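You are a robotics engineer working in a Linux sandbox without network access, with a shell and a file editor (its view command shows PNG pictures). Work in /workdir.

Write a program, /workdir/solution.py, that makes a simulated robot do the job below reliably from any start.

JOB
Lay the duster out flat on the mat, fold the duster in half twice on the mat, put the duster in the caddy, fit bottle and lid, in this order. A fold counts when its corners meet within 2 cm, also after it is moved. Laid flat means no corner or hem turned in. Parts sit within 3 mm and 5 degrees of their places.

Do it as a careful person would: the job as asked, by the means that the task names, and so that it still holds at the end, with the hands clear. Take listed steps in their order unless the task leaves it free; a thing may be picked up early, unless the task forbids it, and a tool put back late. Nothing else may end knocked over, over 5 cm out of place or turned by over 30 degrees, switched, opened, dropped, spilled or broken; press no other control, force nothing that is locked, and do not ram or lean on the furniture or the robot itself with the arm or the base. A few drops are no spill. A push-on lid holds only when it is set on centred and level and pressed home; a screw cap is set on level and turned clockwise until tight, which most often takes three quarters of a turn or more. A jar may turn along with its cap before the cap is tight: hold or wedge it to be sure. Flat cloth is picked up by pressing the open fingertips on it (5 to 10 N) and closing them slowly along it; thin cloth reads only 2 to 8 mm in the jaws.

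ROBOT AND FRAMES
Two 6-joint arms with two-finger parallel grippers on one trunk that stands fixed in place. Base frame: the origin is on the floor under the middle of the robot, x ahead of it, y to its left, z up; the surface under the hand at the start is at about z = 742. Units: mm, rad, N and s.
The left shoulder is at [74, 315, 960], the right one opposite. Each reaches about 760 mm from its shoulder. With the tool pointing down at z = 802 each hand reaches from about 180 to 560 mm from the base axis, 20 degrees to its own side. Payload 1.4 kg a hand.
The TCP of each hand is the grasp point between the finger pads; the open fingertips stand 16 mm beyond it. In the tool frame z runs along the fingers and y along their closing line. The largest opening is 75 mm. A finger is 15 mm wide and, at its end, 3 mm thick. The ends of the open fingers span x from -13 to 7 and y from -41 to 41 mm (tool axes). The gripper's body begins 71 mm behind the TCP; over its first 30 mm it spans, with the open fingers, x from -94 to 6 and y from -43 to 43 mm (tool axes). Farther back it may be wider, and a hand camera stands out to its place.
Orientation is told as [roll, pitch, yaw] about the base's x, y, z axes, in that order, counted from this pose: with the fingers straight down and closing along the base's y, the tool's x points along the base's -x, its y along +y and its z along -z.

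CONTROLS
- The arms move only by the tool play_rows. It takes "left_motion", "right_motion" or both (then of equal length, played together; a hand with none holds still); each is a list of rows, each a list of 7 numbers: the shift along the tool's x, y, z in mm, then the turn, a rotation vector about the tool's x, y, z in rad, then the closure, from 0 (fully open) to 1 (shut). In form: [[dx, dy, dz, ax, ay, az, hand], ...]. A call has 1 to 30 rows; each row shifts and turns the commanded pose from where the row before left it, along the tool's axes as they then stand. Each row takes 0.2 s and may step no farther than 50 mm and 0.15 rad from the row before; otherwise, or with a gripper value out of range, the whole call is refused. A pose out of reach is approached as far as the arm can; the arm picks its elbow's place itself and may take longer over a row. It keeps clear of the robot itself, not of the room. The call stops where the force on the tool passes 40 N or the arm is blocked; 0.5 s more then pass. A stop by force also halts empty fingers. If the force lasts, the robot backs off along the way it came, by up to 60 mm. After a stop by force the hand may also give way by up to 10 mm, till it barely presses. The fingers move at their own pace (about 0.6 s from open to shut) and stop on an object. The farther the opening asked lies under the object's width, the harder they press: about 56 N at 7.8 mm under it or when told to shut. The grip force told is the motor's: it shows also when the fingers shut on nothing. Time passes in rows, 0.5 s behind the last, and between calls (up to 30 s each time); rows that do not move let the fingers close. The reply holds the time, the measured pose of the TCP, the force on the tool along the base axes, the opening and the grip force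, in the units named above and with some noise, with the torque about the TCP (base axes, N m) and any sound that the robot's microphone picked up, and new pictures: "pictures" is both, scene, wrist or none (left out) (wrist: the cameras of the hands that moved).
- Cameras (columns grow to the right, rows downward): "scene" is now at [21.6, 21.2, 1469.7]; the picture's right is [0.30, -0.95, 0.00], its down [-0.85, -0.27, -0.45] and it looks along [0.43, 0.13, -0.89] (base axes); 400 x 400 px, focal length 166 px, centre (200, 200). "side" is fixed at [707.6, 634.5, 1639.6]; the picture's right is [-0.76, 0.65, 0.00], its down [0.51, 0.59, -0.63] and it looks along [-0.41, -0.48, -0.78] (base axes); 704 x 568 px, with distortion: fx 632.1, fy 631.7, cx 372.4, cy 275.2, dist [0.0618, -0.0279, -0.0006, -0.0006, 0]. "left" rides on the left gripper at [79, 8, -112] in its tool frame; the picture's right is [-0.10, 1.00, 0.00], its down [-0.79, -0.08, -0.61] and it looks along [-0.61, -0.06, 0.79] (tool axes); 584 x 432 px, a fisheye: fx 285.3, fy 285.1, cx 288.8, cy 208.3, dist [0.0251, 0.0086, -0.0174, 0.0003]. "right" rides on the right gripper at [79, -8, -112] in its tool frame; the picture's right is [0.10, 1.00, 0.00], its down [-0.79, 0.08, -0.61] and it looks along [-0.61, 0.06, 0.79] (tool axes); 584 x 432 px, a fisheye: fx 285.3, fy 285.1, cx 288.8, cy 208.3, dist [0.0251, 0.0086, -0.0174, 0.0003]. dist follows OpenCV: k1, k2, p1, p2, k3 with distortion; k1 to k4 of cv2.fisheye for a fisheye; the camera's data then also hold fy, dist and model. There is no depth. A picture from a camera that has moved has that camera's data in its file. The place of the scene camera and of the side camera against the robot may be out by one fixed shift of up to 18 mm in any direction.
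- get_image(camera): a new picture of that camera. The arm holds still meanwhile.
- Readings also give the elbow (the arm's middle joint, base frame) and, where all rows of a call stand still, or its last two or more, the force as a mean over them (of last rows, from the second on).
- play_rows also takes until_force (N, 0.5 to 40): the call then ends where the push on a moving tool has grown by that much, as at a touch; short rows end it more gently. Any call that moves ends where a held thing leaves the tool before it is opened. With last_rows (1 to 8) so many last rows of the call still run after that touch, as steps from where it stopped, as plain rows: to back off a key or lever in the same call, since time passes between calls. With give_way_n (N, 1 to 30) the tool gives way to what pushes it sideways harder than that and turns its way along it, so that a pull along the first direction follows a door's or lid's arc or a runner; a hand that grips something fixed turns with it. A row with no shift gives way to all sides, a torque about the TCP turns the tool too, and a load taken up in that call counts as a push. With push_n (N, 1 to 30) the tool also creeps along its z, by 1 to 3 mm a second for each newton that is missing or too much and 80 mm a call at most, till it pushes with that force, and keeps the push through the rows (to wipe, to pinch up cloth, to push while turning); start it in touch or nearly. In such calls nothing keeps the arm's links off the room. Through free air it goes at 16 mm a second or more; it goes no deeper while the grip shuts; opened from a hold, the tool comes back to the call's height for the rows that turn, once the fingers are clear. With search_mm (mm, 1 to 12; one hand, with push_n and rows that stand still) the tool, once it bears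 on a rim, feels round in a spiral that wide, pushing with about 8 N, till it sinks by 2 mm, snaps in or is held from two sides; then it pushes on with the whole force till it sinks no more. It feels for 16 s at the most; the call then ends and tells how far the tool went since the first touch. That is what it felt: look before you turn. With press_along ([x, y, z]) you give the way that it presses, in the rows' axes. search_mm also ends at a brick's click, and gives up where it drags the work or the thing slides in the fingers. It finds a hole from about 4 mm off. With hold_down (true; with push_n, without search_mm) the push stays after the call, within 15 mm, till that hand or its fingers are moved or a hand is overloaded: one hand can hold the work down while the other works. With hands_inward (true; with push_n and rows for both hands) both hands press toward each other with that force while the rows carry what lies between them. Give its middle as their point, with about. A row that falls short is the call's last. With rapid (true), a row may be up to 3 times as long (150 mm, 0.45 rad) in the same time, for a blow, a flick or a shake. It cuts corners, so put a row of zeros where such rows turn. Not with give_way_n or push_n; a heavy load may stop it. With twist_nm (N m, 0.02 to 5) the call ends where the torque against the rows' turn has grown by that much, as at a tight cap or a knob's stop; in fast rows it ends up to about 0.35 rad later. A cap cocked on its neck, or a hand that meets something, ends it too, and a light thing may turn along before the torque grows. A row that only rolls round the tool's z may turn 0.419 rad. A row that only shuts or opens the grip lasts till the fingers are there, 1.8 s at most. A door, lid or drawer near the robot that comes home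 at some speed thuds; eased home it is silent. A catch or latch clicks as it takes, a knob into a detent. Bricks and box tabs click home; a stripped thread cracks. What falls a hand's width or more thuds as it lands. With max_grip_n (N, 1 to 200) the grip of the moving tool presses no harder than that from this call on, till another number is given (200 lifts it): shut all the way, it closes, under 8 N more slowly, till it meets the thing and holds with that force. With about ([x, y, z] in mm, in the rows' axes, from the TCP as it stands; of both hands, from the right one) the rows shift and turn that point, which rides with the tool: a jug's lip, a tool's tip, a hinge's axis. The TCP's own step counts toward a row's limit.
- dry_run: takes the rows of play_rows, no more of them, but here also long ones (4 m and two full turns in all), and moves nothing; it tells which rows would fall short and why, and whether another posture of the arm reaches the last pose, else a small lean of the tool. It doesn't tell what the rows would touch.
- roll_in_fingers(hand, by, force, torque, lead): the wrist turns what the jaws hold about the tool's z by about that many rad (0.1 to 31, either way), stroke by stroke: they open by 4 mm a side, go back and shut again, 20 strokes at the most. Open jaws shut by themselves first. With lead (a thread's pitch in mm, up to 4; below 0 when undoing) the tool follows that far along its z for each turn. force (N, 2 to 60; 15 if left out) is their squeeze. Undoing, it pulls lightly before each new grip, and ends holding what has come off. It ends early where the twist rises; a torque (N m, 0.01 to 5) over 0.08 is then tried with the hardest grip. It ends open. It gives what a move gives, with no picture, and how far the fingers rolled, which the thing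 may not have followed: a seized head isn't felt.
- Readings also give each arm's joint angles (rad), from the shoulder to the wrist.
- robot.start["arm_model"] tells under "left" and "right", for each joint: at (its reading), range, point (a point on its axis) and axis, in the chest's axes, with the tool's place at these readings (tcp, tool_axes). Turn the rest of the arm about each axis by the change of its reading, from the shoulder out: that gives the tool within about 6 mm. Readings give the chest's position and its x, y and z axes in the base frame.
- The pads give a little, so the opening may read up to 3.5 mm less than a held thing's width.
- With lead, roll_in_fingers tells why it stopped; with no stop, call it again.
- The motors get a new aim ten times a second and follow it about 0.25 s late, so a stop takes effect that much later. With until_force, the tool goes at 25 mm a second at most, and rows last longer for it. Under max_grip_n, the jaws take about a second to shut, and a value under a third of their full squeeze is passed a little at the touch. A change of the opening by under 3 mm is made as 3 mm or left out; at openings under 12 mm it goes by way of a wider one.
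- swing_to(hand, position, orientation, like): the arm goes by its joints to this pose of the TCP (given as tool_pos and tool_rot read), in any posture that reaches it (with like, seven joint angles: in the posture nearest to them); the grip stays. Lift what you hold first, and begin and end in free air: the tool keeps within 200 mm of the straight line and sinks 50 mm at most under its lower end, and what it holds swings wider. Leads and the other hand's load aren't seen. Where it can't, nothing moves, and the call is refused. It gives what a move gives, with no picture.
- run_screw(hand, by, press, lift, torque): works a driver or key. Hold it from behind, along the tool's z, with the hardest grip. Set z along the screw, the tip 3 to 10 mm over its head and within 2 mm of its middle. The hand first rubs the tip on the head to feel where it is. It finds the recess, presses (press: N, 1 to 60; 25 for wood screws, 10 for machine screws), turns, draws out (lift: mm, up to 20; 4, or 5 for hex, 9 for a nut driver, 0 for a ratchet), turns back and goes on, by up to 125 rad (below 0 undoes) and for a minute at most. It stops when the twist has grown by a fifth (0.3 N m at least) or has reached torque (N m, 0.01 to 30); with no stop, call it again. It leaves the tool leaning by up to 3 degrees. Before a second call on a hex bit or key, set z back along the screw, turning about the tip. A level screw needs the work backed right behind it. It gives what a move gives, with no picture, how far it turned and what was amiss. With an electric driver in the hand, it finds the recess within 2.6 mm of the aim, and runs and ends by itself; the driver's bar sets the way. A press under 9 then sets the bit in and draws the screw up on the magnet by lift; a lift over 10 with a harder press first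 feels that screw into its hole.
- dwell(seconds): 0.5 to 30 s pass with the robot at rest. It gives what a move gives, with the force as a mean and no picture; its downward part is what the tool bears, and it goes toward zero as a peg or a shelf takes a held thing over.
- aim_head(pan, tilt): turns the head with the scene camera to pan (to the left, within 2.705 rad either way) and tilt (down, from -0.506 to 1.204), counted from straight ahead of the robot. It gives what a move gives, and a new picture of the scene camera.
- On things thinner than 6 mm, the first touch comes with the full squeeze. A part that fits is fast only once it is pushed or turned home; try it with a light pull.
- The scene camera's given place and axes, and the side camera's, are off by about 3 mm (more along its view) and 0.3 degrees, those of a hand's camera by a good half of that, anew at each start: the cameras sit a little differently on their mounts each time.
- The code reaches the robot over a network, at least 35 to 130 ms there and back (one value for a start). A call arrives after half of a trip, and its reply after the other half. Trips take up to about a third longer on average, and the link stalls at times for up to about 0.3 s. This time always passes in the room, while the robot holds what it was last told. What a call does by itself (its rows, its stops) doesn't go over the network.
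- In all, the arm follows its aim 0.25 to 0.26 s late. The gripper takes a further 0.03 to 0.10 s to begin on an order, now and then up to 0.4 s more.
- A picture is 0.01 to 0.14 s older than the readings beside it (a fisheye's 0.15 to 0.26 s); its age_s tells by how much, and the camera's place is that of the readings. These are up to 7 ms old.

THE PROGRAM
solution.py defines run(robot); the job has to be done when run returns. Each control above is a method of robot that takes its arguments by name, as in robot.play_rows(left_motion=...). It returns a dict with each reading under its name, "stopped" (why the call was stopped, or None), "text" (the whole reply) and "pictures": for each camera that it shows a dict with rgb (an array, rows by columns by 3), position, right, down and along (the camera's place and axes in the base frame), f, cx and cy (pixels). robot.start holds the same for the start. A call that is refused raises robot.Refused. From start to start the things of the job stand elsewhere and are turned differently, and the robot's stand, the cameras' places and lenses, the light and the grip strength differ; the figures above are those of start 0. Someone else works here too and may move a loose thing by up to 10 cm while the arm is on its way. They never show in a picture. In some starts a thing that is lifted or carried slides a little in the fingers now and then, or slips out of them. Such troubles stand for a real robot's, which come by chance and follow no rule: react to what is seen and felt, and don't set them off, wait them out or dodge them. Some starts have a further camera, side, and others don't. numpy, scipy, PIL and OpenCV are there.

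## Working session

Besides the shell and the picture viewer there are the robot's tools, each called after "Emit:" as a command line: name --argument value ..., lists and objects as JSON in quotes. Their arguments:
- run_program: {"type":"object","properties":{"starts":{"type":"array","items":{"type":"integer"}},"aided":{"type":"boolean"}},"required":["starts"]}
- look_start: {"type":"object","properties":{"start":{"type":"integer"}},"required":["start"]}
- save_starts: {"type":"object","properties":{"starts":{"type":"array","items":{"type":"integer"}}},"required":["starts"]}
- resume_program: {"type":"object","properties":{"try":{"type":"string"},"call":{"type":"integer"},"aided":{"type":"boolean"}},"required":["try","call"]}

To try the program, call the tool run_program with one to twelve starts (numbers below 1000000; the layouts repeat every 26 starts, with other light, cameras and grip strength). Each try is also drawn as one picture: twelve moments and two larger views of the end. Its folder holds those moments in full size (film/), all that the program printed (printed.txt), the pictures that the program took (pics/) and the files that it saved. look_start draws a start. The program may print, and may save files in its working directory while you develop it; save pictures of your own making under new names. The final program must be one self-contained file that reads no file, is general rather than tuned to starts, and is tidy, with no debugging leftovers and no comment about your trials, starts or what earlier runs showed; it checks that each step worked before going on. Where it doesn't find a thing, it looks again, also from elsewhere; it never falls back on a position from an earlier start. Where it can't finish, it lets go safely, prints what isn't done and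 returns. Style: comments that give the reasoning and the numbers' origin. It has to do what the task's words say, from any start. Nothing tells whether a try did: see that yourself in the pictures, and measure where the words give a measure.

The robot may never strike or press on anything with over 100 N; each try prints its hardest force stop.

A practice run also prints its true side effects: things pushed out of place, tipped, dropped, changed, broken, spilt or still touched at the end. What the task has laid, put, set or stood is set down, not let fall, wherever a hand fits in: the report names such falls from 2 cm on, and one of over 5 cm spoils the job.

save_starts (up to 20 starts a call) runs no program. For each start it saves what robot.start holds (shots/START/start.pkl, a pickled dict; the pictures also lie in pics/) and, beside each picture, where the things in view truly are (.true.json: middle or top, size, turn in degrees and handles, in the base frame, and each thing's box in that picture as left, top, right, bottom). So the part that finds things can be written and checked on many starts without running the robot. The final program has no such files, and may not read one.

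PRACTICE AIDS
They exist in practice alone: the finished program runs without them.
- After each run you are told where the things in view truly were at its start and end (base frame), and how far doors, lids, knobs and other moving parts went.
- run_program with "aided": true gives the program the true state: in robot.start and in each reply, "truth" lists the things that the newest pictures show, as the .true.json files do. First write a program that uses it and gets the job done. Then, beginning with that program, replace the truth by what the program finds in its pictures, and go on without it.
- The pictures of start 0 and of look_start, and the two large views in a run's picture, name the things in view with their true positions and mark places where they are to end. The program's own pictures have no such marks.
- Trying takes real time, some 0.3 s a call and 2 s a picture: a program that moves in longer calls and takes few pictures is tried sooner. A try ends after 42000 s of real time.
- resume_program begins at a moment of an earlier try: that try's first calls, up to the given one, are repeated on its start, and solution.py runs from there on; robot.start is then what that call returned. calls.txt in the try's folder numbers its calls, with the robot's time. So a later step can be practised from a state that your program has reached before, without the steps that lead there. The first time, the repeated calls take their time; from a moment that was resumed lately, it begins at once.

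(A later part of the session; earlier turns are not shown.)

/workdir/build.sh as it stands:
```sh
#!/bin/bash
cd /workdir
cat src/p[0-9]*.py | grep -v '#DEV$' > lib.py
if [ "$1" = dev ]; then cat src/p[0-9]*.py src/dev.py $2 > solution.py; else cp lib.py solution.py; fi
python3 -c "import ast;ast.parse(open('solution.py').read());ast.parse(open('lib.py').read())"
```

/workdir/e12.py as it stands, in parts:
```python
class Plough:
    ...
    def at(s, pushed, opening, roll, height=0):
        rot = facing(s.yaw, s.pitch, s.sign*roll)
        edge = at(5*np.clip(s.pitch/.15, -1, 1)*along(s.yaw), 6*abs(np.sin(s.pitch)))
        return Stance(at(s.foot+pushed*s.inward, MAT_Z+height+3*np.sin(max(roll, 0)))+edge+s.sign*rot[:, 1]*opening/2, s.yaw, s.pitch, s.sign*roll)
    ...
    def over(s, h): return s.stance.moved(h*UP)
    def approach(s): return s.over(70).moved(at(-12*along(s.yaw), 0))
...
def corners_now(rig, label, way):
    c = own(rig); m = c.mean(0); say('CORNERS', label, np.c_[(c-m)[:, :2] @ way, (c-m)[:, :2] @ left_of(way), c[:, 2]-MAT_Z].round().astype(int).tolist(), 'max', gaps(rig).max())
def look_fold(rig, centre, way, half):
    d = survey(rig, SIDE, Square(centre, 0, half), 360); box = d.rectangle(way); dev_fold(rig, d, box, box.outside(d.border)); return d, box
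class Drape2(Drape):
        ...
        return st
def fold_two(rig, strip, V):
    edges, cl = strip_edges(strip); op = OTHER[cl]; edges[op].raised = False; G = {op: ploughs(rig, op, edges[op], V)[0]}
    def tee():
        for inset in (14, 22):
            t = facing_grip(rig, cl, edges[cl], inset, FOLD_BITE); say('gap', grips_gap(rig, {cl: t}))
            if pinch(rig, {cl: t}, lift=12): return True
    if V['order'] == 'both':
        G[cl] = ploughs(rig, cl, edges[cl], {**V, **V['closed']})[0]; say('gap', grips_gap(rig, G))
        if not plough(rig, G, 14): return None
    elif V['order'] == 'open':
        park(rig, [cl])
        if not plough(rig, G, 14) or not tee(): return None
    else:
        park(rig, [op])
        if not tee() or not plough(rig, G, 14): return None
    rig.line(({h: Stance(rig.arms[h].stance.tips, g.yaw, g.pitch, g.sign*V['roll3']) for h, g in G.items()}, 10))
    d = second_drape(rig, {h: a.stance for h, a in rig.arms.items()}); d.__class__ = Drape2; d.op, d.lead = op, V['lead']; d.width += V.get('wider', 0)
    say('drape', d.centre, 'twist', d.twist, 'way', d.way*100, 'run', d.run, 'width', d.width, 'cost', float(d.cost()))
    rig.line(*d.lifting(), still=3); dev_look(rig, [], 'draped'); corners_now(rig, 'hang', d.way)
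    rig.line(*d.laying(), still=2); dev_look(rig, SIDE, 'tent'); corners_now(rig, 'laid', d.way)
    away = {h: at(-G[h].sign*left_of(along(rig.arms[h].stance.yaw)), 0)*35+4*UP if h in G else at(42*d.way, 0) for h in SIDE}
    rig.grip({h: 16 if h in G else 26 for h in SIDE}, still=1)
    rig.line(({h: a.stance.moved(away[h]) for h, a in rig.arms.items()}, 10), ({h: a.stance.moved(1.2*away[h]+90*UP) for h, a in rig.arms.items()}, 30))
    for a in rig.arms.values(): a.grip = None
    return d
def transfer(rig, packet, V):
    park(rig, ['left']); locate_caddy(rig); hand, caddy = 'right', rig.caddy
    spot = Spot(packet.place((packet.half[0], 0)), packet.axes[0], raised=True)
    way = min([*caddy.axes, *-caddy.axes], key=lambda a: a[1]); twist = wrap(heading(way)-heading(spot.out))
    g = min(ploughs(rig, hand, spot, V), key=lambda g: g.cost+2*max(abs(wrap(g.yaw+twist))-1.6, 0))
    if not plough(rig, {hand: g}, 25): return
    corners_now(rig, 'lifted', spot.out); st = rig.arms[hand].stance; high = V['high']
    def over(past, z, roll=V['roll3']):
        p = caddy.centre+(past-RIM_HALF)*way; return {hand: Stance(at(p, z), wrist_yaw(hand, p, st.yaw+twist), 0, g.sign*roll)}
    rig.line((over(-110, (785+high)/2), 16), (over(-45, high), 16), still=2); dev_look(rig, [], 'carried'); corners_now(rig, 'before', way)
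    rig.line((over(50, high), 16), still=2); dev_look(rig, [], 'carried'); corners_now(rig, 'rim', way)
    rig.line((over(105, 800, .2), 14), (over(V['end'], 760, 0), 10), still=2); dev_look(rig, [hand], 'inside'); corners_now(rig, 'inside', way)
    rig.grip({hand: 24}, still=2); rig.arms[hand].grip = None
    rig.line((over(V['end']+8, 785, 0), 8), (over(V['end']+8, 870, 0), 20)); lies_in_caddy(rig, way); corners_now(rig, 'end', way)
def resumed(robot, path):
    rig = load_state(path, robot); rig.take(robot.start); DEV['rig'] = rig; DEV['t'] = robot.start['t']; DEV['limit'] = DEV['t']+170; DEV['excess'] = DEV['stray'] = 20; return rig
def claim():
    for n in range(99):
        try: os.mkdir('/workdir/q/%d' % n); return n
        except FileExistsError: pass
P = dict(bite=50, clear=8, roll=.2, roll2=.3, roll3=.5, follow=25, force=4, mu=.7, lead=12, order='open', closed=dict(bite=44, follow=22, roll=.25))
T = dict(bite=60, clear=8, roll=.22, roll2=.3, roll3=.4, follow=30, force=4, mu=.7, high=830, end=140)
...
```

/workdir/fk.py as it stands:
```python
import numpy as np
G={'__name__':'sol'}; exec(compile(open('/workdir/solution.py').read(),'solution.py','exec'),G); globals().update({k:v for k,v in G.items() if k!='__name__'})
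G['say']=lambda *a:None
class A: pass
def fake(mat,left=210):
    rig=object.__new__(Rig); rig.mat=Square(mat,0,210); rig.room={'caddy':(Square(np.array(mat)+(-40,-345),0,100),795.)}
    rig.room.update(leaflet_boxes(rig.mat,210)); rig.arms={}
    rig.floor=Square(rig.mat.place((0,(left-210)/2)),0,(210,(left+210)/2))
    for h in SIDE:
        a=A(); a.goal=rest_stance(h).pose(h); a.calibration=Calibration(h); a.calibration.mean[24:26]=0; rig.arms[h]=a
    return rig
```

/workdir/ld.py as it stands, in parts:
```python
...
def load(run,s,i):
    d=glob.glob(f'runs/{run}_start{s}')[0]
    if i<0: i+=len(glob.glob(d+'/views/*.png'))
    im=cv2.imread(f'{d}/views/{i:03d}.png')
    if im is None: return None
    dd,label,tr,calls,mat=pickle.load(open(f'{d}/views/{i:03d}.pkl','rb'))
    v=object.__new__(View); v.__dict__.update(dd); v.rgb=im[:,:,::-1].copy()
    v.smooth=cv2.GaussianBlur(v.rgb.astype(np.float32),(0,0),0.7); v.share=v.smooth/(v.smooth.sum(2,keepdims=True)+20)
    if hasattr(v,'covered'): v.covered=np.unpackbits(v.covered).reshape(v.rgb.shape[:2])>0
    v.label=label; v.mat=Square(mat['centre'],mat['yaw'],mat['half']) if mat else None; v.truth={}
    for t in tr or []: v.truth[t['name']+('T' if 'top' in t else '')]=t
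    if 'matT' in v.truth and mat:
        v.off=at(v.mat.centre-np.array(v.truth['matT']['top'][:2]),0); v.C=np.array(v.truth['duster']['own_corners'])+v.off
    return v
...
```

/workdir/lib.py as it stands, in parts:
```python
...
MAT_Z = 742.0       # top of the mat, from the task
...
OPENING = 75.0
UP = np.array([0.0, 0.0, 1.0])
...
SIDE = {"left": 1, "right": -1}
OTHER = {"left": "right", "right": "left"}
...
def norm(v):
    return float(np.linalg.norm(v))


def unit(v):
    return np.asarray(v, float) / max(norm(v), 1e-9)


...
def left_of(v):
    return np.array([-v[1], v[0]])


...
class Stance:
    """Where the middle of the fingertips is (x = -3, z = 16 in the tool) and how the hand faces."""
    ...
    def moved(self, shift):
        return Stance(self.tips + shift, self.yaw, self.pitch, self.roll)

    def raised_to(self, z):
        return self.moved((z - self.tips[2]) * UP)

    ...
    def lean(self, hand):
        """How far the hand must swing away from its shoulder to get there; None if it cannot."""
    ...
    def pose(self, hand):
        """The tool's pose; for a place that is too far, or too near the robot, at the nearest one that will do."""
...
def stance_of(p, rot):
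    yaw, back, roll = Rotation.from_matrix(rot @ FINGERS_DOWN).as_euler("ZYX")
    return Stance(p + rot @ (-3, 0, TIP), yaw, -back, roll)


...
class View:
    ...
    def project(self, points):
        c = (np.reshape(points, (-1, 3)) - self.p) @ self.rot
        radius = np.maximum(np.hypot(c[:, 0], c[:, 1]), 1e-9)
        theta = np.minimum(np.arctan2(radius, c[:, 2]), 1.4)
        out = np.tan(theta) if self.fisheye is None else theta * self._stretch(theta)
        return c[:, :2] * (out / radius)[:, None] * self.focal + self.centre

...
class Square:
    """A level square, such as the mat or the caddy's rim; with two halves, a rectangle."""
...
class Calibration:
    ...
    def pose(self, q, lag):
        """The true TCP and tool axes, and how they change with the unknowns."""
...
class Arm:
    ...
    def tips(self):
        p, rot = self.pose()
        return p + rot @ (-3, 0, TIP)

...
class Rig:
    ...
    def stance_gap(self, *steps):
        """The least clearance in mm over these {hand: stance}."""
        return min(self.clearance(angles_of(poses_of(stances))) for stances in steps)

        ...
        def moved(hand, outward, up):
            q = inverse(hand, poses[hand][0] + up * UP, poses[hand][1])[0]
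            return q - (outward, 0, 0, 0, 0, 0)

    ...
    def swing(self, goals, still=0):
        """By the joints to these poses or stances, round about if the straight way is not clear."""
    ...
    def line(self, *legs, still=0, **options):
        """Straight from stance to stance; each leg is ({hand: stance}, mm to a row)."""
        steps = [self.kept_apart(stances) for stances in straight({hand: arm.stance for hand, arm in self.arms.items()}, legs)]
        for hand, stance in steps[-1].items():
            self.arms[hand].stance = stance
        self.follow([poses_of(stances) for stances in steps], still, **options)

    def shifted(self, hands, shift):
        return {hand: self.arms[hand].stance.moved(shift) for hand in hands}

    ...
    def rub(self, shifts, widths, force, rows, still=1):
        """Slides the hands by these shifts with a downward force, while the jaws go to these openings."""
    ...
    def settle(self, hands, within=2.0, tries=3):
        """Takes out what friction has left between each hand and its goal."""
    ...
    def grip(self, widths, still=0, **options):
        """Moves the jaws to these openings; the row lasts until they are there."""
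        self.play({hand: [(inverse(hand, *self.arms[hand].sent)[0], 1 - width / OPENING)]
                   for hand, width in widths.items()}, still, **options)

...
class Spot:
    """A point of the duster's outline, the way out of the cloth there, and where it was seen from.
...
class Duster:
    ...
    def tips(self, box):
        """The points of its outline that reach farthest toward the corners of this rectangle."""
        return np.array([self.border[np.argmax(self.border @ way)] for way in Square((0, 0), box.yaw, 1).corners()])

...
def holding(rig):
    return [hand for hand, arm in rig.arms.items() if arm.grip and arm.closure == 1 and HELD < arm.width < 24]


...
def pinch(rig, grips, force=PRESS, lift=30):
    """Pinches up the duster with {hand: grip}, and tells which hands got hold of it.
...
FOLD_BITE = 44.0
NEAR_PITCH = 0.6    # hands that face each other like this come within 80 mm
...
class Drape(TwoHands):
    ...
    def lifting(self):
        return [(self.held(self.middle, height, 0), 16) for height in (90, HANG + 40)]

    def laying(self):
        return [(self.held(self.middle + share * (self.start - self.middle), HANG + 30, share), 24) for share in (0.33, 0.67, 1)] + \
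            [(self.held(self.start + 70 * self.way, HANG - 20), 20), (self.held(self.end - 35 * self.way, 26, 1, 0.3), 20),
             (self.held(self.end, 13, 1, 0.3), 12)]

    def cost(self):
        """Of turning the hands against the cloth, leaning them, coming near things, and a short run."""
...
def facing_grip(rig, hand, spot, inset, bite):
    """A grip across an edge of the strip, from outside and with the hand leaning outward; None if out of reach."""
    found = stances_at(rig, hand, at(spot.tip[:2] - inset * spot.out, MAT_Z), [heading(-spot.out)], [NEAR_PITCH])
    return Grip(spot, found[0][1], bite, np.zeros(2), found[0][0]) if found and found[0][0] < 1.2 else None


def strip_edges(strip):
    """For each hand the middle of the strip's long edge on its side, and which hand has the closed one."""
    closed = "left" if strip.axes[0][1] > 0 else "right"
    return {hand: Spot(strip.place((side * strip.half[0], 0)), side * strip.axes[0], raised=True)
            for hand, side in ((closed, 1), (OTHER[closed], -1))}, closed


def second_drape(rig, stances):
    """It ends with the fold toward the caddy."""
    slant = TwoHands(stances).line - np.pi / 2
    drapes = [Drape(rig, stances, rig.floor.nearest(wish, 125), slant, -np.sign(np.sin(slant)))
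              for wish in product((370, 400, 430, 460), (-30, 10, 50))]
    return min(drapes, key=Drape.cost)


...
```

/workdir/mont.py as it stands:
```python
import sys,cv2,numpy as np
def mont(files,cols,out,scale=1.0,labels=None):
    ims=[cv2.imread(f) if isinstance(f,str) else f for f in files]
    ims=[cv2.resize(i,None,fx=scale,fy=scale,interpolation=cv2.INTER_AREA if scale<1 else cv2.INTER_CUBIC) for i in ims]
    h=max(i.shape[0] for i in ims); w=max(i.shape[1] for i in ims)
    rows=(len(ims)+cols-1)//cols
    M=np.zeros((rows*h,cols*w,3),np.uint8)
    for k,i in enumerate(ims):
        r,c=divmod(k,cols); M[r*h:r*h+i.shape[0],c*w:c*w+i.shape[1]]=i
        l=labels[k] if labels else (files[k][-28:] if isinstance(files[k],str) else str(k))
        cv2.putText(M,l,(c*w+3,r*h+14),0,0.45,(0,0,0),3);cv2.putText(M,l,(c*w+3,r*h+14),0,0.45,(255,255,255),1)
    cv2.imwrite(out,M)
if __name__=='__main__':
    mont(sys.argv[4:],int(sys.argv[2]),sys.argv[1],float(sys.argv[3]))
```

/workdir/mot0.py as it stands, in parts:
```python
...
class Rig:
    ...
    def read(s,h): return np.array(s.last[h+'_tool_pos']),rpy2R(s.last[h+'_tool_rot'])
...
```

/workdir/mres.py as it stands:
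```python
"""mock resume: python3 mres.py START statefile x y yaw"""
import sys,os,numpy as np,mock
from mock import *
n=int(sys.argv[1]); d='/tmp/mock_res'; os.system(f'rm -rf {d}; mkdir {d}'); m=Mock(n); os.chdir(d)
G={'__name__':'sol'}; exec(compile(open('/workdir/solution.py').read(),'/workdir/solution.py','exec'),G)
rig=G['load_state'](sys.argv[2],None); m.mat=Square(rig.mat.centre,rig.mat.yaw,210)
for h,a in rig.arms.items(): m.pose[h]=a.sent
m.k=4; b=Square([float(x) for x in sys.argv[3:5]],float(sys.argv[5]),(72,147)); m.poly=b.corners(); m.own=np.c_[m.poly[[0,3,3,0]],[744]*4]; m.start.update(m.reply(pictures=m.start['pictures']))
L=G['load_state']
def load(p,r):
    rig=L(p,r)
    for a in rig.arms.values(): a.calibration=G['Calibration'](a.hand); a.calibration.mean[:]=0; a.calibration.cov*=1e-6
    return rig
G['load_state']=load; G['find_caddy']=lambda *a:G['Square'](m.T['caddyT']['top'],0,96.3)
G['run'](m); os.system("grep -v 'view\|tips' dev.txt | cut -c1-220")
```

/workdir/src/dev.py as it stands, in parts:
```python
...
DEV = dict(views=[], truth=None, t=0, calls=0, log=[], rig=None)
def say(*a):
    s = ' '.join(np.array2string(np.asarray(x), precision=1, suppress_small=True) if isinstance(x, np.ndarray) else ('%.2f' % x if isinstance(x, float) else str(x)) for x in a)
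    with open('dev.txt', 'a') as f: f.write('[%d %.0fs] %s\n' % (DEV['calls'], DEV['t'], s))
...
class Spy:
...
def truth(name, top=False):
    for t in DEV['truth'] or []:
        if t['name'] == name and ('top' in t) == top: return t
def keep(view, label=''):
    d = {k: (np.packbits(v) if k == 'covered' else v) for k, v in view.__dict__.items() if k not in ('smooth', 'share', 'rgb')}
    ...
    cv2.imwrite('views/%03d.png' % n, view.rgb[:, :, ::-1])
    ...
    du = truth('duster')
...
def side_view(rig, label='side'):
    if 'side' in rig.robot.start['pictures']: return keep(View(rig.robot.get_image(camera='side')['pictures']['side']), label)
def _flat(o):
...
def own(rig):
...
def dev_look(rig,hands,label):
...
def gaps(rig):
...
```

View /workdir/v/a.png

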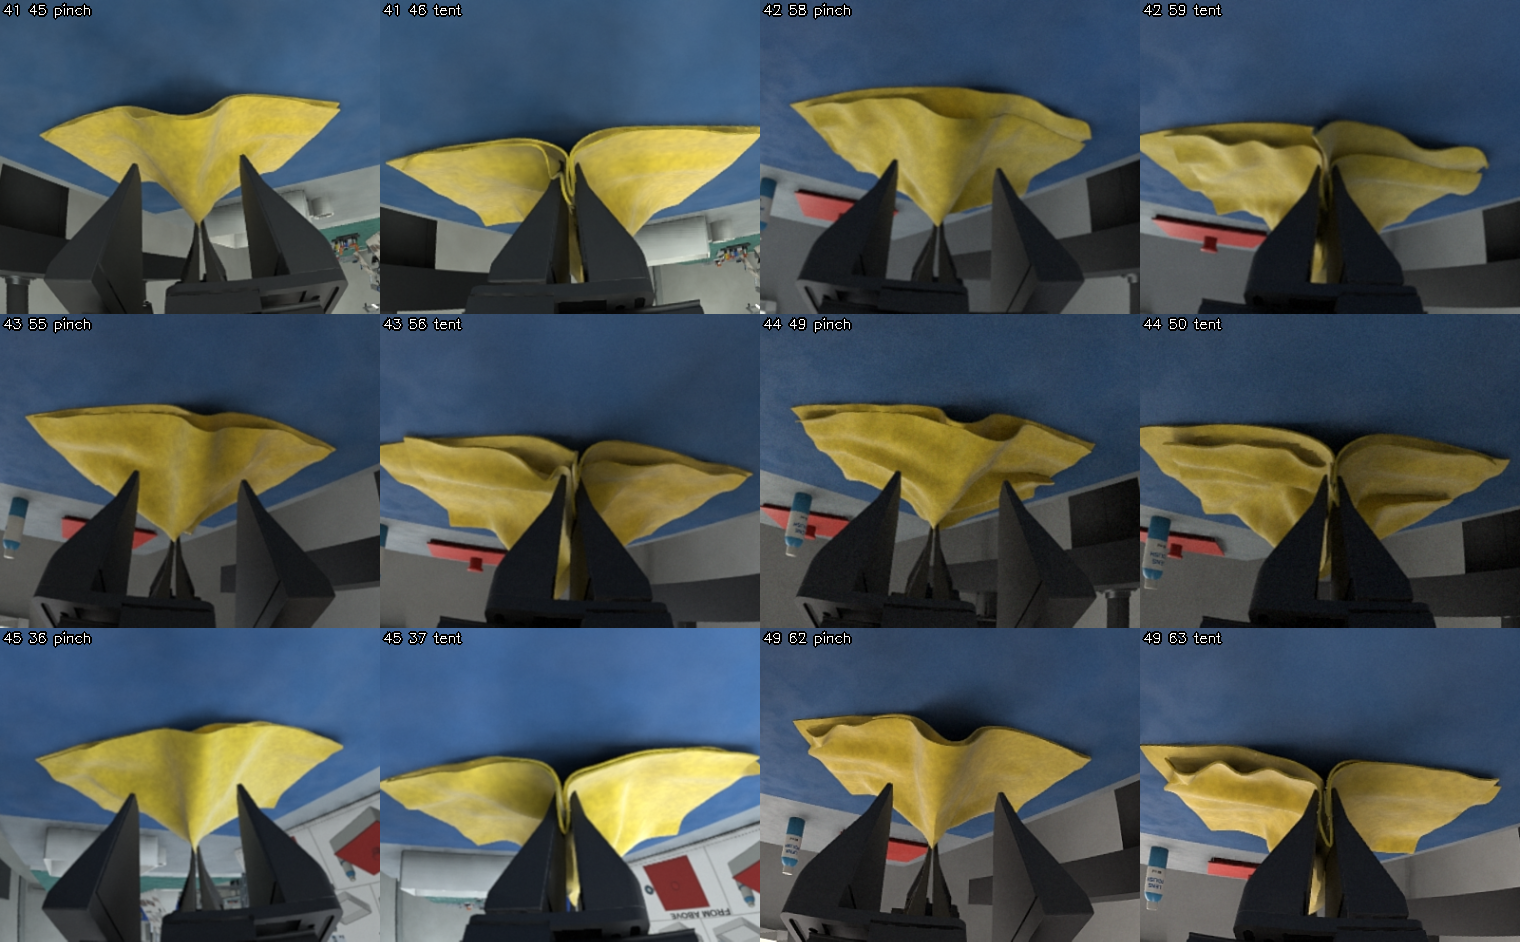

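```bash
cd /workdir && python3 - <<'EOF'
s=open('src/dev.py').read()
s=s.replace("""    if 'side' in rig.robot.start['pictures']: return keep(""","""    if 'side' in rig.robot.start['pictures'] or DEV.get('side'): return keep(""")
open('src/dev.py','w').write(s)
s=open('e12.py').read()
a=s.index('def fold_two'); b=s.index('def transfer')
s=s[:a]+'''def fold_two(rig, strip, V):
    edges, cl = strip_edges(strip); op = OTHER[cl]; out = edges[op].out; A, B = rig.arms[cl], rig.arms[op]
    t = facing_grip(rig, cl, edges[cl], 14, FOLD_BITE)
    wait = facing_grip(rig, op, edges[op], -25, V['bite']).over(60); B.closure = 1-V['bite']/OPENING
    rig.swing({op: wait, cl: t.approach()})
    if not pinch(rig, {cl: t}, lift=12): return None
    base = A.stance.raised_to(MAT_Z+3); L = 133
    def tent(h):
        short = L-np.sqrt(L**2-min(h, L-8)**2); st = base.moved(at(V['toward']*short*out, h)); st.pitch += V['tilt']*h/V['h']; return st, short
    for h in V.get('steps', []):
        rig.line(({cl: tent(h)[0]}, 12), still=2); dev_look(rig, [op], 'tent'); corners_now(rig, 'tent%d' % h, out)
    st, short = tent(V['h']); spot = Spot(edges[op].tip[:2]-(1-V['toward'])*short*out, out, raised=True)
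    g = facing_grip(rig, op, spot, V['inset'], V['bite']); g.stance = g.stance.moved(V['z']*UP); g.stance.pitch = V['pitch']; B.grip = g
    say('gap', rig.stance_gap({cl: st, op: g.stance}))
    rig.line(({cl: st}, 12)); rig.line(({op: g.over(45)}, 20), still=2); dev_look(rig, [op], 'tent'); corners_now(rig, 'tent', out)
    rig.line(({op: g.over(0)}, 12), still=1); rig.settle([op], tries=2); dev_look(rig, [op], 'down')
    rig.rub({op: np.zeros(3)}, {op: 0.0}, 0, 6, still=2); dev_look(rig, [op], 'shut'); corners_now(rig, 'shut', out)
    say('HOVER', V, 'w', B.width, 'tips', A.tips(), B.tips())
    if op not in holding(rig): return None
    D = norm(A.stance.tips-B.stance.tips)+V['wider']; a, b = A.stance, B.stance; level = unit(at(b.tips-a.tips, 0)); rise0 = np.arcsin((a.tips[2]-b.tips[2])/norm(a.tips-b.tips))
    rig.line(*[({op: Stance(a.tips+D*(np.cos(x)*level-np.sin(x)*UP), b.yaw, b.pitch+(NEAR_PITCH-b.pitch)*(1-x/rise0)), cl: Stance(a.tips, a.yaw, a.pitch+(NEAR_PITCH-a.pitch)*(1-x/rise0))}, 12) for x in np.linspace(rise0, 0, 4)[1:]])
    d = second_drape(rig, {h: a.stance for h, a in rig.arms.items()}); d.width -= 2
    say('drape', d.centre, 'twist', d.twist, 'way', d.way*100, 'run', d.run, 'width', d.width, 'cost', float(d.cost()))
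    rig.line(*d.lifting()[1:], still=3); dev_look(rig, [], 'draped'); corners_now(rig, 'hang', d.way)
    rig.line(*d.laying(), still=2); dev_look(rig, SIDE, 'tent'); corners_now(rig, 'laid', d.way)
    rig.grip(dict.fromkeys(SIDE, 26), still=1)
    rig.line((rig.shifted(SIDE, at(42*d.way, 0)), 10), (rig.shifted(SIDE, at(46*d.way, 90)), 30), still=2); dev_look(rig, SIDE, 'tent'); corners_now(rig, 'free', d.way)
    for a in rig.arms.values(): a.grip = None
    return d
'''+s[b:]
a=s.index('P = dict(')
s=s[:a]+'''P = dict(h=85, toward=.4, tilt=0, inset=25, z=9, bite=60, pitch=.6, wider=0)
T = dict(bite=60, clear=8, roll=.22, roll2=.3, roll3=.4, follow=30, force=4, mu=.7, high=830, end=140)
VARS = [({**P, 'h': 105, 'steps': [60, 85], 'toward': .2, 'z': 14}, T), ({**P, 'tilt': .45, 'steps': [50]}, T)]
def run(robot):
    robot = Spy(robot); rig = resumed(robot, '/workdir/runs/014_start45/state_1_122.pkl'); n = claim(); V, W = VARS[n % len(VARS)]; say('VAR', n, time.ctime()); DEV['side'] = not os.getcwd().startswith('/tmp/mock')
    try:
        strip = Square((391.1, -55.5), -1.05, (71.7, 148.7))
        d = fold_two(rig, strip, V)
    except (TimeUp, Failed) as e: say('END', repr(e))
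    say('DONE', time.ctime())
'''
open('e13.py','w').write(s)
EOF
sed -i 's/os.system("grep/os.system(r"grep/' mres.py
./build.sh dev e13.py; rm -rf q; mkdir q; for i in 0 1; do python3 mres.py 19 /workdir/runs/014_start45/state_1_122.pkl 391 -55 -1.05 2>&1 | grep -v 'CORN' | tail -14 | cut -c1-170; echo; done; rm -rf q; mkdir q; python3 -c "
import pickle;d=pickle.load(open('runs/014_start45/views/039.pkl','rb'));print(d[1])"
```

```text
[0 0s] VAR 0 Tue Dec 29 10:00:54 2026
[7 9s] PINCH right Spot [ 426.8 -117.7  744. ] q 0.00 angle 0.00 own 0 203.85 bite 44.00 draw 0.00 cost 0.48 yaw 119 pitch 0.60 shift [0. 0. 0.] err [-12.1 -15.4 -24.6] F
[9 12s] lifted [4.6]
[15 16s] gap -19.46
[26 28s] drape [370. -30.] twist 0.00 way [-86.7 -49.8] run 240 width 98.31 cost 0.43
[38 44s] DONE Tue Dec 29 10:00:58 2026

[0 0s] VAR 1 Tue Dec 29 10:00:58 2026
[7 9s] PINCH right Spot [ 426.8 -117.7  744. ] q 0.00 angle 0.00 own 0 203.85 bite 44.00 draw 0.00 cost 0.48 yaw 119 pitch 0.60 shift [0. 0. 0.] err [-12.1 -15.4 -24.6] F
[9 12s] lifted [4.6]
[12 14s] gap 30.82
[23 26s] drape [370. -30.] twist 0.00 way [-86.7 -49.8] run 240 width 96.86 cost 0.43
[35 42s] DONE Tue Dec 29 10:01:02 2026

draped_side
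```

```bash
cd /workdir && cat > t41.py <<'EOF'
from fk import *
rig=fake((380,-50)); strip=Square((391.1,-55.5),-1.05,(71.7,148.7)); edges,cl=strip_edges(strip); op=OTHER[cl]; out=edges[op].out
base=facing_grip(rig,cl,edges[cl],14,44).stance.raised_to(MAT_Z+3); L=133
for h in (70,85,105):
  for tilt in (0,.25,.5):
    r=[]
    for pb in (.6,.8,1.0):
      for inset in (15,30):
        short=L-np.sqrt(L**2-h**2); st=base.moved(at(.3*short*out,h)); st.pitch+=tilt
        g=facing_grip(rig,op,Spot(edges[op].tip[:2]-.7*short*out,out,raised=True),inset,60); b=g.stance.moved(9*UP); b.pitch=pb
        r.append(int(rig.stance_gap({cl:st,op:b})))
    print(h,tilt,r, st.lean(cl), b.lean(op))
EOF
python3 t41.py
```

```text
70 0 [27, 12, 17, 17, -13, -13] 0.0 0.0
70 0.25 [44, 32, 17, 17, -13, -13] 1.225 0.0
70 0.5 [21, 21, 17, 17, -13, -13] None 0.0
85 0 [13, -1, 17, 17, -13, -13] 0.0 0.0
85 0.25 [35, 20, 17, 17, -13, -13] 1.2000000000000002 0.0
85 0.5 [27, 26, 17, 17, -13, -13] None 0.0
105 0 [-9, -24, 17, 15, -13, -13] 0.0 0.0
105 0.25 [16, 1, 17, 17, -13, -13] 0.0 0.0
105 0.5 [20, 5, 17, 17, -13, -13] None 0.0
```

```bash
cd /workdir && sed -i "s/^VARS = .*/VARS = [({**P, 'steps': [55], 'toward': .2, 'inset': 22, 'z': 10, 'pitch': .7}, T), ({**P, 'h': 100, 'toward': 0, 'inset': 15, 'z': 16, 'pitch': .8}, T)]/" e13.py && ./build.sh dev e13.py; rm -rf q; mkdir q; for i in 0 1; do python3 mres.py 19 /workdir/runs/014_start45/state_1_122.pkl 391 -55 -1.05 2>&1 | grep -v 'CORN' | tail -14 | cut -c1-170; echo; done; rm -rf q; mkdir q
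```

```text
[0 0s] VAR 0 Tue Dec 29 10:01:28 2026
[7 9s] PINCH right Spot [ 426.8 -117.7  744. ] q 0.00 angle 0.00 own 0 203.85 bite 44.00 draw 0.00 cost 0.48 yaw 119 pitch 0.60 shift [0. 0. 0.] err [-12.1 -15.4 -24.6] F
[9 12s] lifted [4.6]
[12 14s] gap 25.86
[23 26s] drape [370. -30.] twist 0.00 way [-86.7 -49.8] run 240 width 98.08 cost 0.43
[35 42s] DONE Tue Dec 29 10:01:32 2026

[0 0s] VAR 1 Tue Dec 29 10:01:32 2026
[7 9s] PINCH right Spot [ 426.8 -117.7  744. ] q 0.00 angle 0.00 own 0 203.85 bite 44.00 draw 0.00 cost 0.48 yaw 119 pitch 0.60 shift [0. 0. 0.] err [-12.1 -15.4 -24.6] F
[9 12s] lifted [4.6]
[9 12s] gap 24.94
[20 25s] drape [370. -30.] twist 0.00 way [-86.7 -49.8] run 240 width 100.38 cost 0.43
[32 41s] DONE Tue Dec 29 10:01:35 2026
```

Emit:
resume_program --try "014_start45" --call 122 --aided true

```text
start 45: the program ran to its end; ended at 300 s after 34 calls; force stops 0; side effects: none; picture: runs/020_start45/film.png
truly, at the start (base frame, mm): duster middle [392.0, -75.0, 768.0], its own corners [[390.0, -62.0, 749.0], [429.0, -136.0, 743.0], [384.0, -26.0, 785.0], [393.0, 32.0, 743.0]], 17% lying open; mat top [380.0, -50.0, 742.0], turned -90.0 degrees; caddy top [340.0, -395.0, 744.0], turned -90.0 degrees; polish bottle middle [385.0, 191.0, 792.0], turned -104.0 degrees; caddy lid middle [412.0, 375.0, 760.0], turned 144.0 degrees; caddy middle [364.0, -395.0, 767.0], turned -90.0 degrees
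truly, at the end (base frame, mm): duster middle [349.0, -22.0, 751.0], its own corners [[364.0, 77.0, 749.0], [365.0, 75.0, 753.0], [347.0, 72.0, 747.0], [364.0, 46.0, 743.0]], 26% lying open; mat top [380.0, -50.0, 742.0], turned -90.0 degrees; caddy top [340.0, -395.0, 744.0], turned -90.0 degrees; polish bottle middle [385.0, 191.0, 792.0], turned -104.0 degrees; caddy lid middle [412.0, 375.0, 760.0], turned 144.0 degrees; caddy middle [364.0, -395.0, 767.0], turned -90.0 degrees; leaflet middle [751.0, -157.0, 873.0], turned -94.0 degrees
```

Emit:
resume_program --try "014_start45" --call 122 --aided true

```text
start 45: the program ran to its end; ended at 297 s after 30 calls; force stops 0; side effects: none; picture: runs/021_start45/film.png
truly, at the start (base frame, mm): duster middle [392.0, -75.0, 768.0], its own corners [[390.0, -62.0, 749.0], [429.0, -136.0, 743.0], [384.0, -26.0, 785.0], [393.0, 32.0, 743.0]], 17% lying open; mat top [380.0, -50.0, 742.0], turned -90.0 degrees; caddy top [340.0, -395.0, 744.0], turned -90.0 degrees; polish bottle middle [385.0, 191.0, 792.0], turned -104.0 degrees; caddy lid middle [412.0, 375.0, 760.0], turned 144.0 degrees; caddy middle [364.0, -395.0, 767.0], turned -90.0 degrees
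truly, at the end (base frame, mm): duster middle [356.0, -29.0, 749.0], its own corners [[392.0, 62.0, 744.0], [353.0, 69.0, 746.0], [348.0, 70.0, 746.0], [393.0, 35.0, 743.0]], 27% lying open; mat top [380.0, -50.0, 742.0], turned -90.0 degrees; caddy top [340.0, -395.0, 744.0], turned -90.0 degrees; polish bottle middle [385.0, 191.0, 792.0], turned -104.0 degrees; caddy lid middle [412.0, 375.0, 760.0], turned 144.0 degrees; caddy middle [364.0, -395.0, 767.0], turned -90.0 degrees; leaflet middle [751.0, -157.0, 873.0], turned -94.0 degrees
```

```bash
cd /workdir && cat > av.py <<'EOF'
import sys,glob
from ld import *
# av.py run[,run] [cols] [skip labels]: all views of resumed runs
ims=[];labs=[]
for run in sys.argv[1].split(','):
    d=glob.glob(f'runs/{run}_start*')[0]; s=d.split('start')[1]
    ids=range(len(glob.glob(d+'/views/*.png'))) if len(sys.argv)<4 else map(int,sys.argv[3].split(','))
    for i in ids:
        v=load(run,s,i)
        if v is None: continue
        uv=v.project(v.C)
        if 'side' in v.label or 'scene' in v.label:
            c=v.project(np.array(v.truth['duster']['centre'])+v.off)[0]; H=100 if 'side' in v.label else 50; k=150/H
            im=cv2.resize(cv2.getRectSubPix(v.rgb[:,:,::-1].copy(),(2*H,2*H),tuple(map(float,c))),None,fx=k,fy=k,interpolation=cv2.INTER_CUBIC); uv=(uv-c+H)*k
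        else:
            im=cv2.resize(v.rgb[0:360,110:470,::-1],(300,300),interpolation=cv2.INTER_AREA); uv=(uv-(110,0))*300/360
        for j,p in enumerate(uv): cv2.putText(im,str(j),tuple(int(np.clip(x,-99,999)) for x in p),0,.4,(0,0,255),1)
        ims.append(im); labs.append(f'{run} {i} {v.label} {getattr(v,"hand","")}')
mont(ims,int(sys.argv[2]) if len(sys.argv)>2 else 5,'v/a.png',1.0,labs)
EOF
for r in 020 021; do grep -v 'view\|  tips' runs/${r}_start45/dev.txt | sed "s/{'.*}//" | cut -c1-200; echo; done; python3 av.py 020 5
```

```text
[0 255s] VAR 0 Tue Dec 29 10:02:04 2026
[7 265s] PINCH right Spot [ 426.8 -117.7  744. ] q 0.00 angle 0.00 own 1 201.73 bite 44.00 draw 0.00 cost 0.48 yaw 119 pitch 0.60 shift [0. 0. 0.] err [-2.5 -0.6  4.5] F [0.  1.5 8.2]
[9 269s] lifted [1.7]
[12 271s] CORNERS tent55 [[3, 141, 1], [-3, -139, 10], [1, -136, 10], [-1, 134, 3]] max 280.75
[12 271s] gap 30.51
[16 274s] CORNERS tent [[1, 128, 1], [-1, -126, 10], [2, -122, 11], [-2, 120, 3]] max 253.57
[21 279s] CORNERS shut [[-1, 106, 1], [-2, -100, 13], [4, -87, 9], [-1, 82, 3]] max 205.88
[21 279s] HOVER  w 3.40 tips [413.6 -96.2 828.6] [383.4 -42.4 759.1]
[22 282s] drape [370. -30.] twist 0.00 way [-86.7 -49.8] run 240 width 98.08 cost 0.43
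[24 284s] CORNERS hang [[8, 1, 45], [-18, -3, 67], [-9, -3, 71], [20, 5, 66]] max 38.96
[29 295s] CORNERS laid [[-10, -7, 6], [-6, -5, 12], [12, -10, 5], [4, 21, 1]] max 32.08
[34 300s] CORNERS free [[-8, -6, 7], [-8, -4, 11], [9, -10, 5], [7, 21, 1]] max 31.58
[34 300s] DONE Tue Dec 29 10:10:09 2026

[0 255s] VAR 1 Tue Dec 29 10:11:03 2026
[7 264s] PINCH right Spot [ 426.8 -117.7  744. ] q 0.00 angle 0.00 own 1 201.73 bite 44.00 draw 0.00 cost 0.48 yaw 119 pitch 0.60 shift [0. 0. 0.] err [-2.7 -0.1  4.5] F [1.8 2.  8.6]
[9 268s] lifted [2.5]
[9 268s] gap 24.94
[13 272s] CORNERS tent [[-7, 119, 1], [5, -117, 9], [11, -115, 10], [-9, 113, 3]] max 236.75
[17 277s] CORNERS shut [[-9, 103, 1], [8, -101, 8], [13, -99, 9], [-12, 97, 3]] max 204.28
[17 277s] HOVER  w 4.20 tips [ 416.9 -101.   842.9] [389.6 -50.9 762.4]
[18 279s] drape [370. -30.] twist 0.00 way [-86.7 -49.8] run 240 width 100.38 cost 0.43
[20 281s] CORNERS hang [[19, 4, 44], [-30, -4, 67], [-37, -10, 72], [48, 10, 67]] max 87.19
[25 292s] CORNERS laid [[-18, 6, 2], [13, -19, 9], [12, -18, 10], [-7, 31, 1]] max 54.01
[30 297s] CORNERS free [[-19, 8, 2], [11, -18, 4], [15, -21, 4], [-7, 32, 1]] max 57.09
[30 297s] DONE Tue Dec 29 10:18:08 2026
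```

View /workdir/v/a.png

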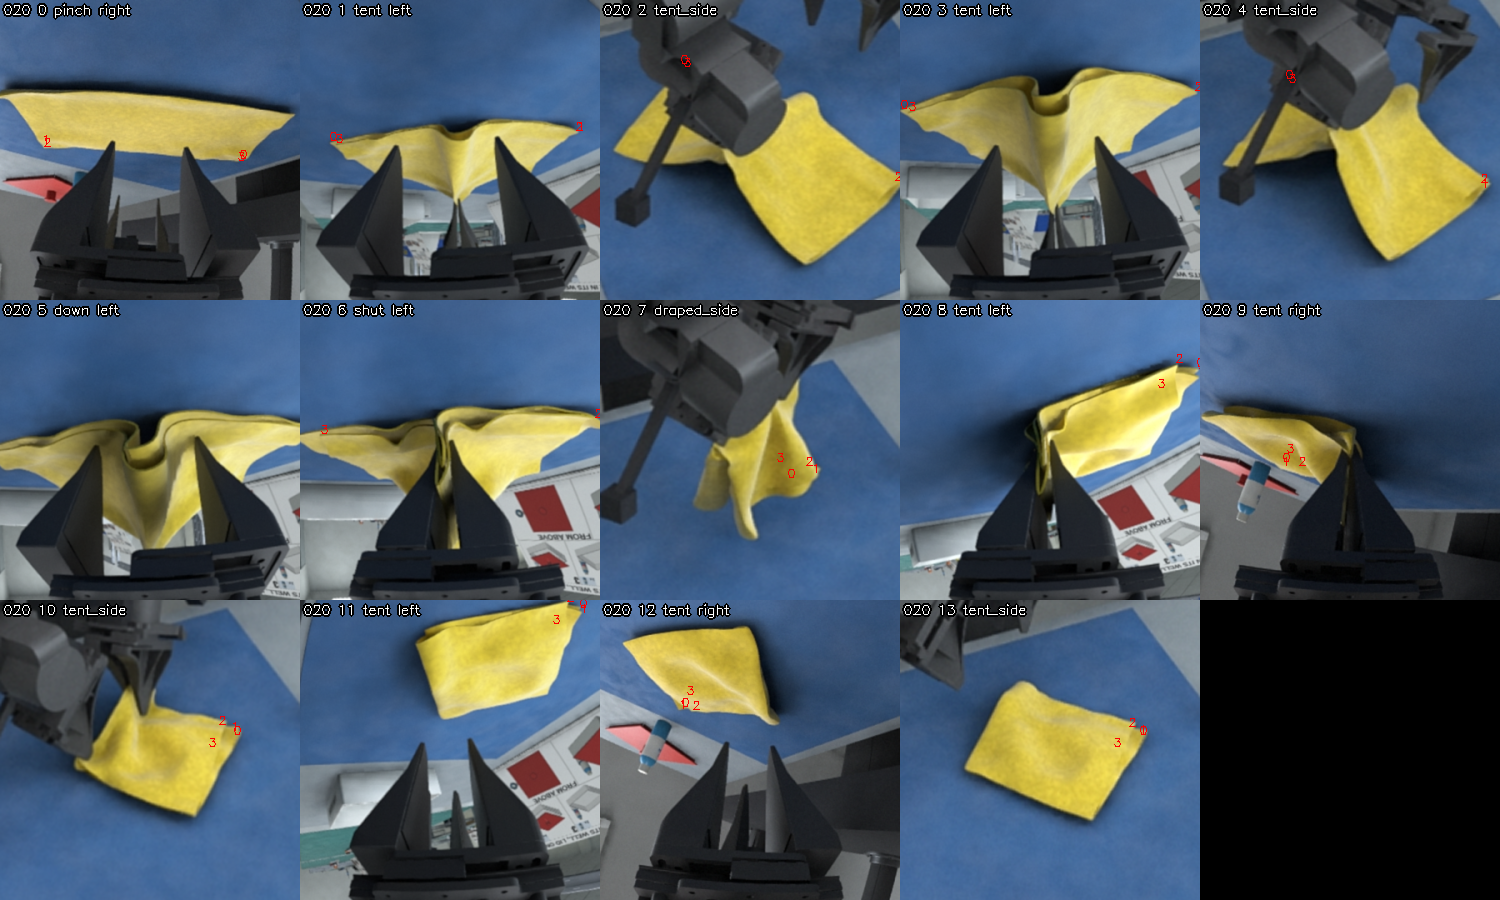

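```bash
cd /workdir && grep 'view\|  tips' runs/021_start45/dev.txt | cut -c1-200; python3 av.py 021 4
```

```text
[3 260s] view 0 pinch right 347 [ 0.4  1.3  0.   0.1 -0.3  0.1] [[225, -68, 743], [486, 74, 747], [483, 81, 748], [228, -66, 746]] 0.52
[12 272s] view 1 tent left 0 [0. 0. 0. 0. 0. 0.] [[283, -114, 743], [482, 14, 751], [478, 18, 752], [290, -113, 745]] 0.32
[12 272s]   tips left [375.8 -24.5 804.7] w 60.50
[13 272s] view 2 tent_side   [[283, -114, 743], [482, 14, 751], [478, 18, 752], [290, -113, 745]] 0.32
[15 274s] view 3 down left 0 [0. 0. 0. 0. 0. 0.] [[284, -114, 743], [481, 12, 751], [476, 15, 752], [291, -113, 745]] 0.32
[15 274s]   tips left [387.7 -49.3 760.9] w 60.50
[17 277s] view 4 shut left 0 [0. 0. 0. 0. 0. 0.] [[289, -111, 743], [457, 5, 750], [453, 8, 751], [296, -111, 745]] 0.27
[17 277s]   tips left [389.6 -50.9 762.4] w 4.20
[20 281s] view 5 draped_side   [[336, -25, 786], [375, 7, 809], [378, 15, 814], [314, -44, 809]] 0.11
[23 292s] view 6 tent left 0 [0. 0. 0. 0. 0. 0.] [[391, 62, 744], [351, 68, 751], [353, 68, 752], [393, 35, 743]] 0.22
[23 292s]   tips left [314.  -17.6 764.5] w 4.80
[24 292s] view 7 tent right 0 [0. 0. 0. 0. 0. 0.] [[391, 62, 744], [351, 68, 751], [353, 68, 752], [393, 35, 743]] 0.22
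[24 292s]   tips right [342.8 -87.6 760.6] w 2.50
[25 292s] view 8 tent_side   [[391, 62, 744], [351, 68, 751], [353, 68, 752], [393, 35, 743]] 0.22
[28 297s] view 9 tent left 0 [0. 0. 0. 0. 0. 0.] [[392, 62, 744], [353, 69, 746], [348, 70, 746], [393, 35, 743]] 0.27
[28 297s]   tips left [258.4 -33.8 842.6] w 25.50
[29 297s] view 10 tent right 0 [0. 0. 0. 0. 0. 0.] [[392, 62, 744], [353, 69, 746], [348, 70, 746], [393, 35, 743]] 0.27
[29 297s]   tips right [ 307.9 -121.1  847.6] w 25.50
[30 297s] view 11 tent_side   [[392, 62, 744], [353, 69, 746], [348, 70, 746], [393, 35, 743]] 0.27
```

View /workdir/v/a.png

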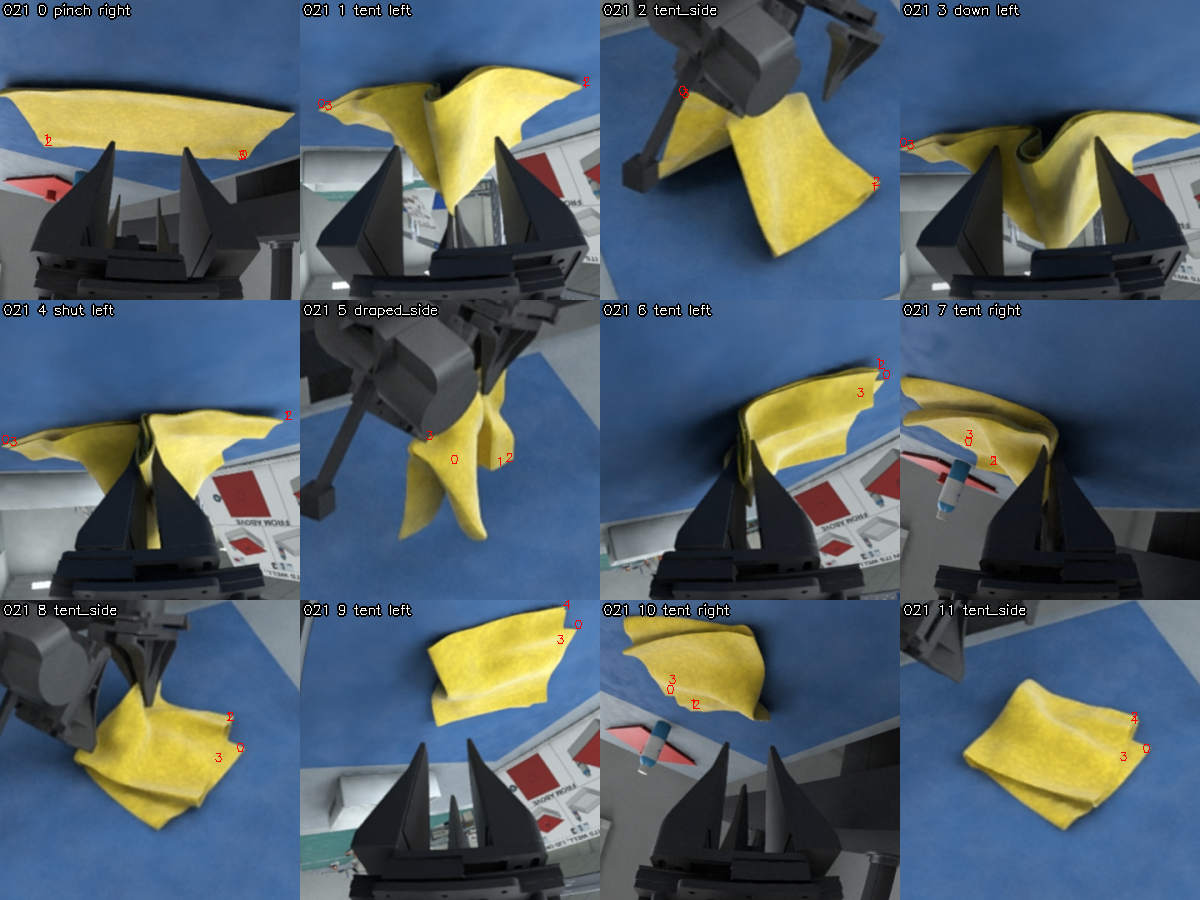

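```bash
cd /workdir && python3 - <<'EOF'
s=open('e13.py').read()
s=s.replace("""corners_now(rig, 'hang', d.way)
""","""hang_now(rig, cl, 'hang')
    for w, pa, pb in V['hangs']:
        d.width = D-2+w; d.stances = {cl: Stance(d.stances[cl].tips, d.stances[cl].yaw, pa), op: Stance(d.stances[op].tips, d.stances[op].yaw, pb)}
        rig.line(*d.lifting()[1:], still=4); dev_look(rig, [], 'draped'); hang_now(rig, cl, 'hang %s %s %s' % (w, pa, pb))
""")
s=s.replace("dev_look(rig, SIDE, 'tent'); corners_now(rig, 'laid', d.way)","dev_look(rig, [], 'tent'); hang_now(rig, cl, 'laid')")
s=s.replace("def look_fold","""def hang_now(rig, cl, label):
    A, B = rig.arms[cl], rig.arms[OTHER[cl]]; u = unit((B.tips()-A.tips())[:2]); c = own(rig)-B.tips()
    say('HANG', label, 'D', norm(A.tips()-B.tips()), norm(A.stance.tips-B.stance.tips), 'pitch', stance_of(*A.pose()).pitch, stance_of(*B.pose()).pitch, 'F', A.force[:2] @ u, B.force[:2] @ u, 'w', A.width, B.width, 'out,side,z', np.c_[c[:, :2] @ u, c[:, :2] @ left_of(u), c[:, 2]].round().astype(int).tolist(), 'max', gaps(rig).max())
def look_fold""")
s=s.replace("rig.line(({op: g.over(45)}, 20), still=2); dev_look(rig, [op], 'tent'); corners_now(rig, 'tent', out)","rig.line(({op: g.over(45)}, 20), still=2); dev_look(rig, [op], 'arch'); corners_now(rig, 'tent', out)")
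s=s.replace("; dev_look(rig, [op], 'down')","")
import re
s=re.sub(r"\nVARS = .*","\nVARS = [({**P, 'toward': .3, 'inset': 14, 'z': 15, 'pitch': .8, 'hangs': [(10, .6, .6), (20, .6, .6), (20, .6, .35), (20, .75, .2), (30, .75, .2), (30, .55, .3)]}, T)]",s)
open('e13.py','w').write(s)
EOF
./build.sh dev e13.py; rm -rf q; mkdir q; python3 mres.py 19 /workdir/runs/014_start45/state_1_122.pkl 391 -55 -1.05 2>&1 | grep -v 'CORN' | tail -14 | cut -c1-170; rm -rf q; mkdir q
```

```text
[0 0s] VAR 0 Tue Dec 29 10:20:19 2026
[7 9s] PINCH right Spot [ 426.8 -117.7  744. ] q 0.00 angle 0.00 own 0 203.85 bite 44.00 draw 0.00 cost 0.48 yaw 119 pitch 0.60 shift [0. 0. 0.] err [-12.1 -15.4 -24.6] F
[9 12s] lifted [4.6]
[9 12s] gap 23.94
[18 24s] drape [370. -30.] twist 0.00 way [-86.7 -49.8] run 240 width 100.10 cost 0.43
[20 27s] HANG hang D 95.63 102.10 pitch 0.61 0.62 F 0.00 0.00 w 4.60 4.60 out,side,z [[18, 146, -175], [14, -148, -175], [14, -148, -175], [18, 146, -175]] max 294.00
[22 28s] HANG hang 10 0.6 0.6 D 114.17 112.10 pitch 0.61 0.61 F 0.00 0.00 w 4.60 4.60 out,side,z [[8, 145, -167], [5, -149, -167], [5, -149, -167], [8, 145, -167]] max 29
[24 30s] HANG hang 20 0.6 0.6 D 127.61 122.10 pitch 0.59 0.61 F 0.00 0.00 w 4.60 4.60 out,side,z [[2, 145, -166], [1, -149, -166], [1, -149, -166], [2, 145, -166]] max 29
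[26 32s] HANG hang 20 0.6 0.35 D 124.97 122.10 pitch 0.59 0.33 F 0.00 0.00 w 4.60 4.60 out,side,z [[5, 144, -160], [3, -150, -160], [3, -150, -160], [5, 144, -160]] max 2
[28 35s] HANG hang 20 0.75 0.2 D 120.33 122.10 pitch 0.77 0.18 F 0.00 0.00 w 4.60 4.60 out,side,z [[-4, 144, -160], [12, -149, -160], [12, -149, -160], [-4, 144, -160]] m
[30 36s] HANG hang 30 0.75 0.2 D 133.32 132.10 pitch 0.77 0.21 F 0.00 0.00 w 4.60 4.60 out,side,z [[-15, 148, -167], [8, -145, -167], [8, -145, -167], [-15, 148, -167]] m
[32 38s] HANG hang 30 0.55 0.3 D 132.66 132.10 pitch 0.54 0.32 F 0.00 0.00 w 4.60 4.60 out,side,z [[-5, 145, -166], [-1, -149, -166], [-1, -149, -166], [-5, 145, -166]] m
[35 48s] HANG laid D 125.45 132.10 pitch 0.55 0.31 F 0.00 0.00 w 4.60 4.60 out,side,z [[-21, 88, -9], [-18, -206, -9], [-18, -206, -9], [-21, 88, -9]] max 294.00
[40 52s] DONE Tue Dec 29 10:20:23 2026
```

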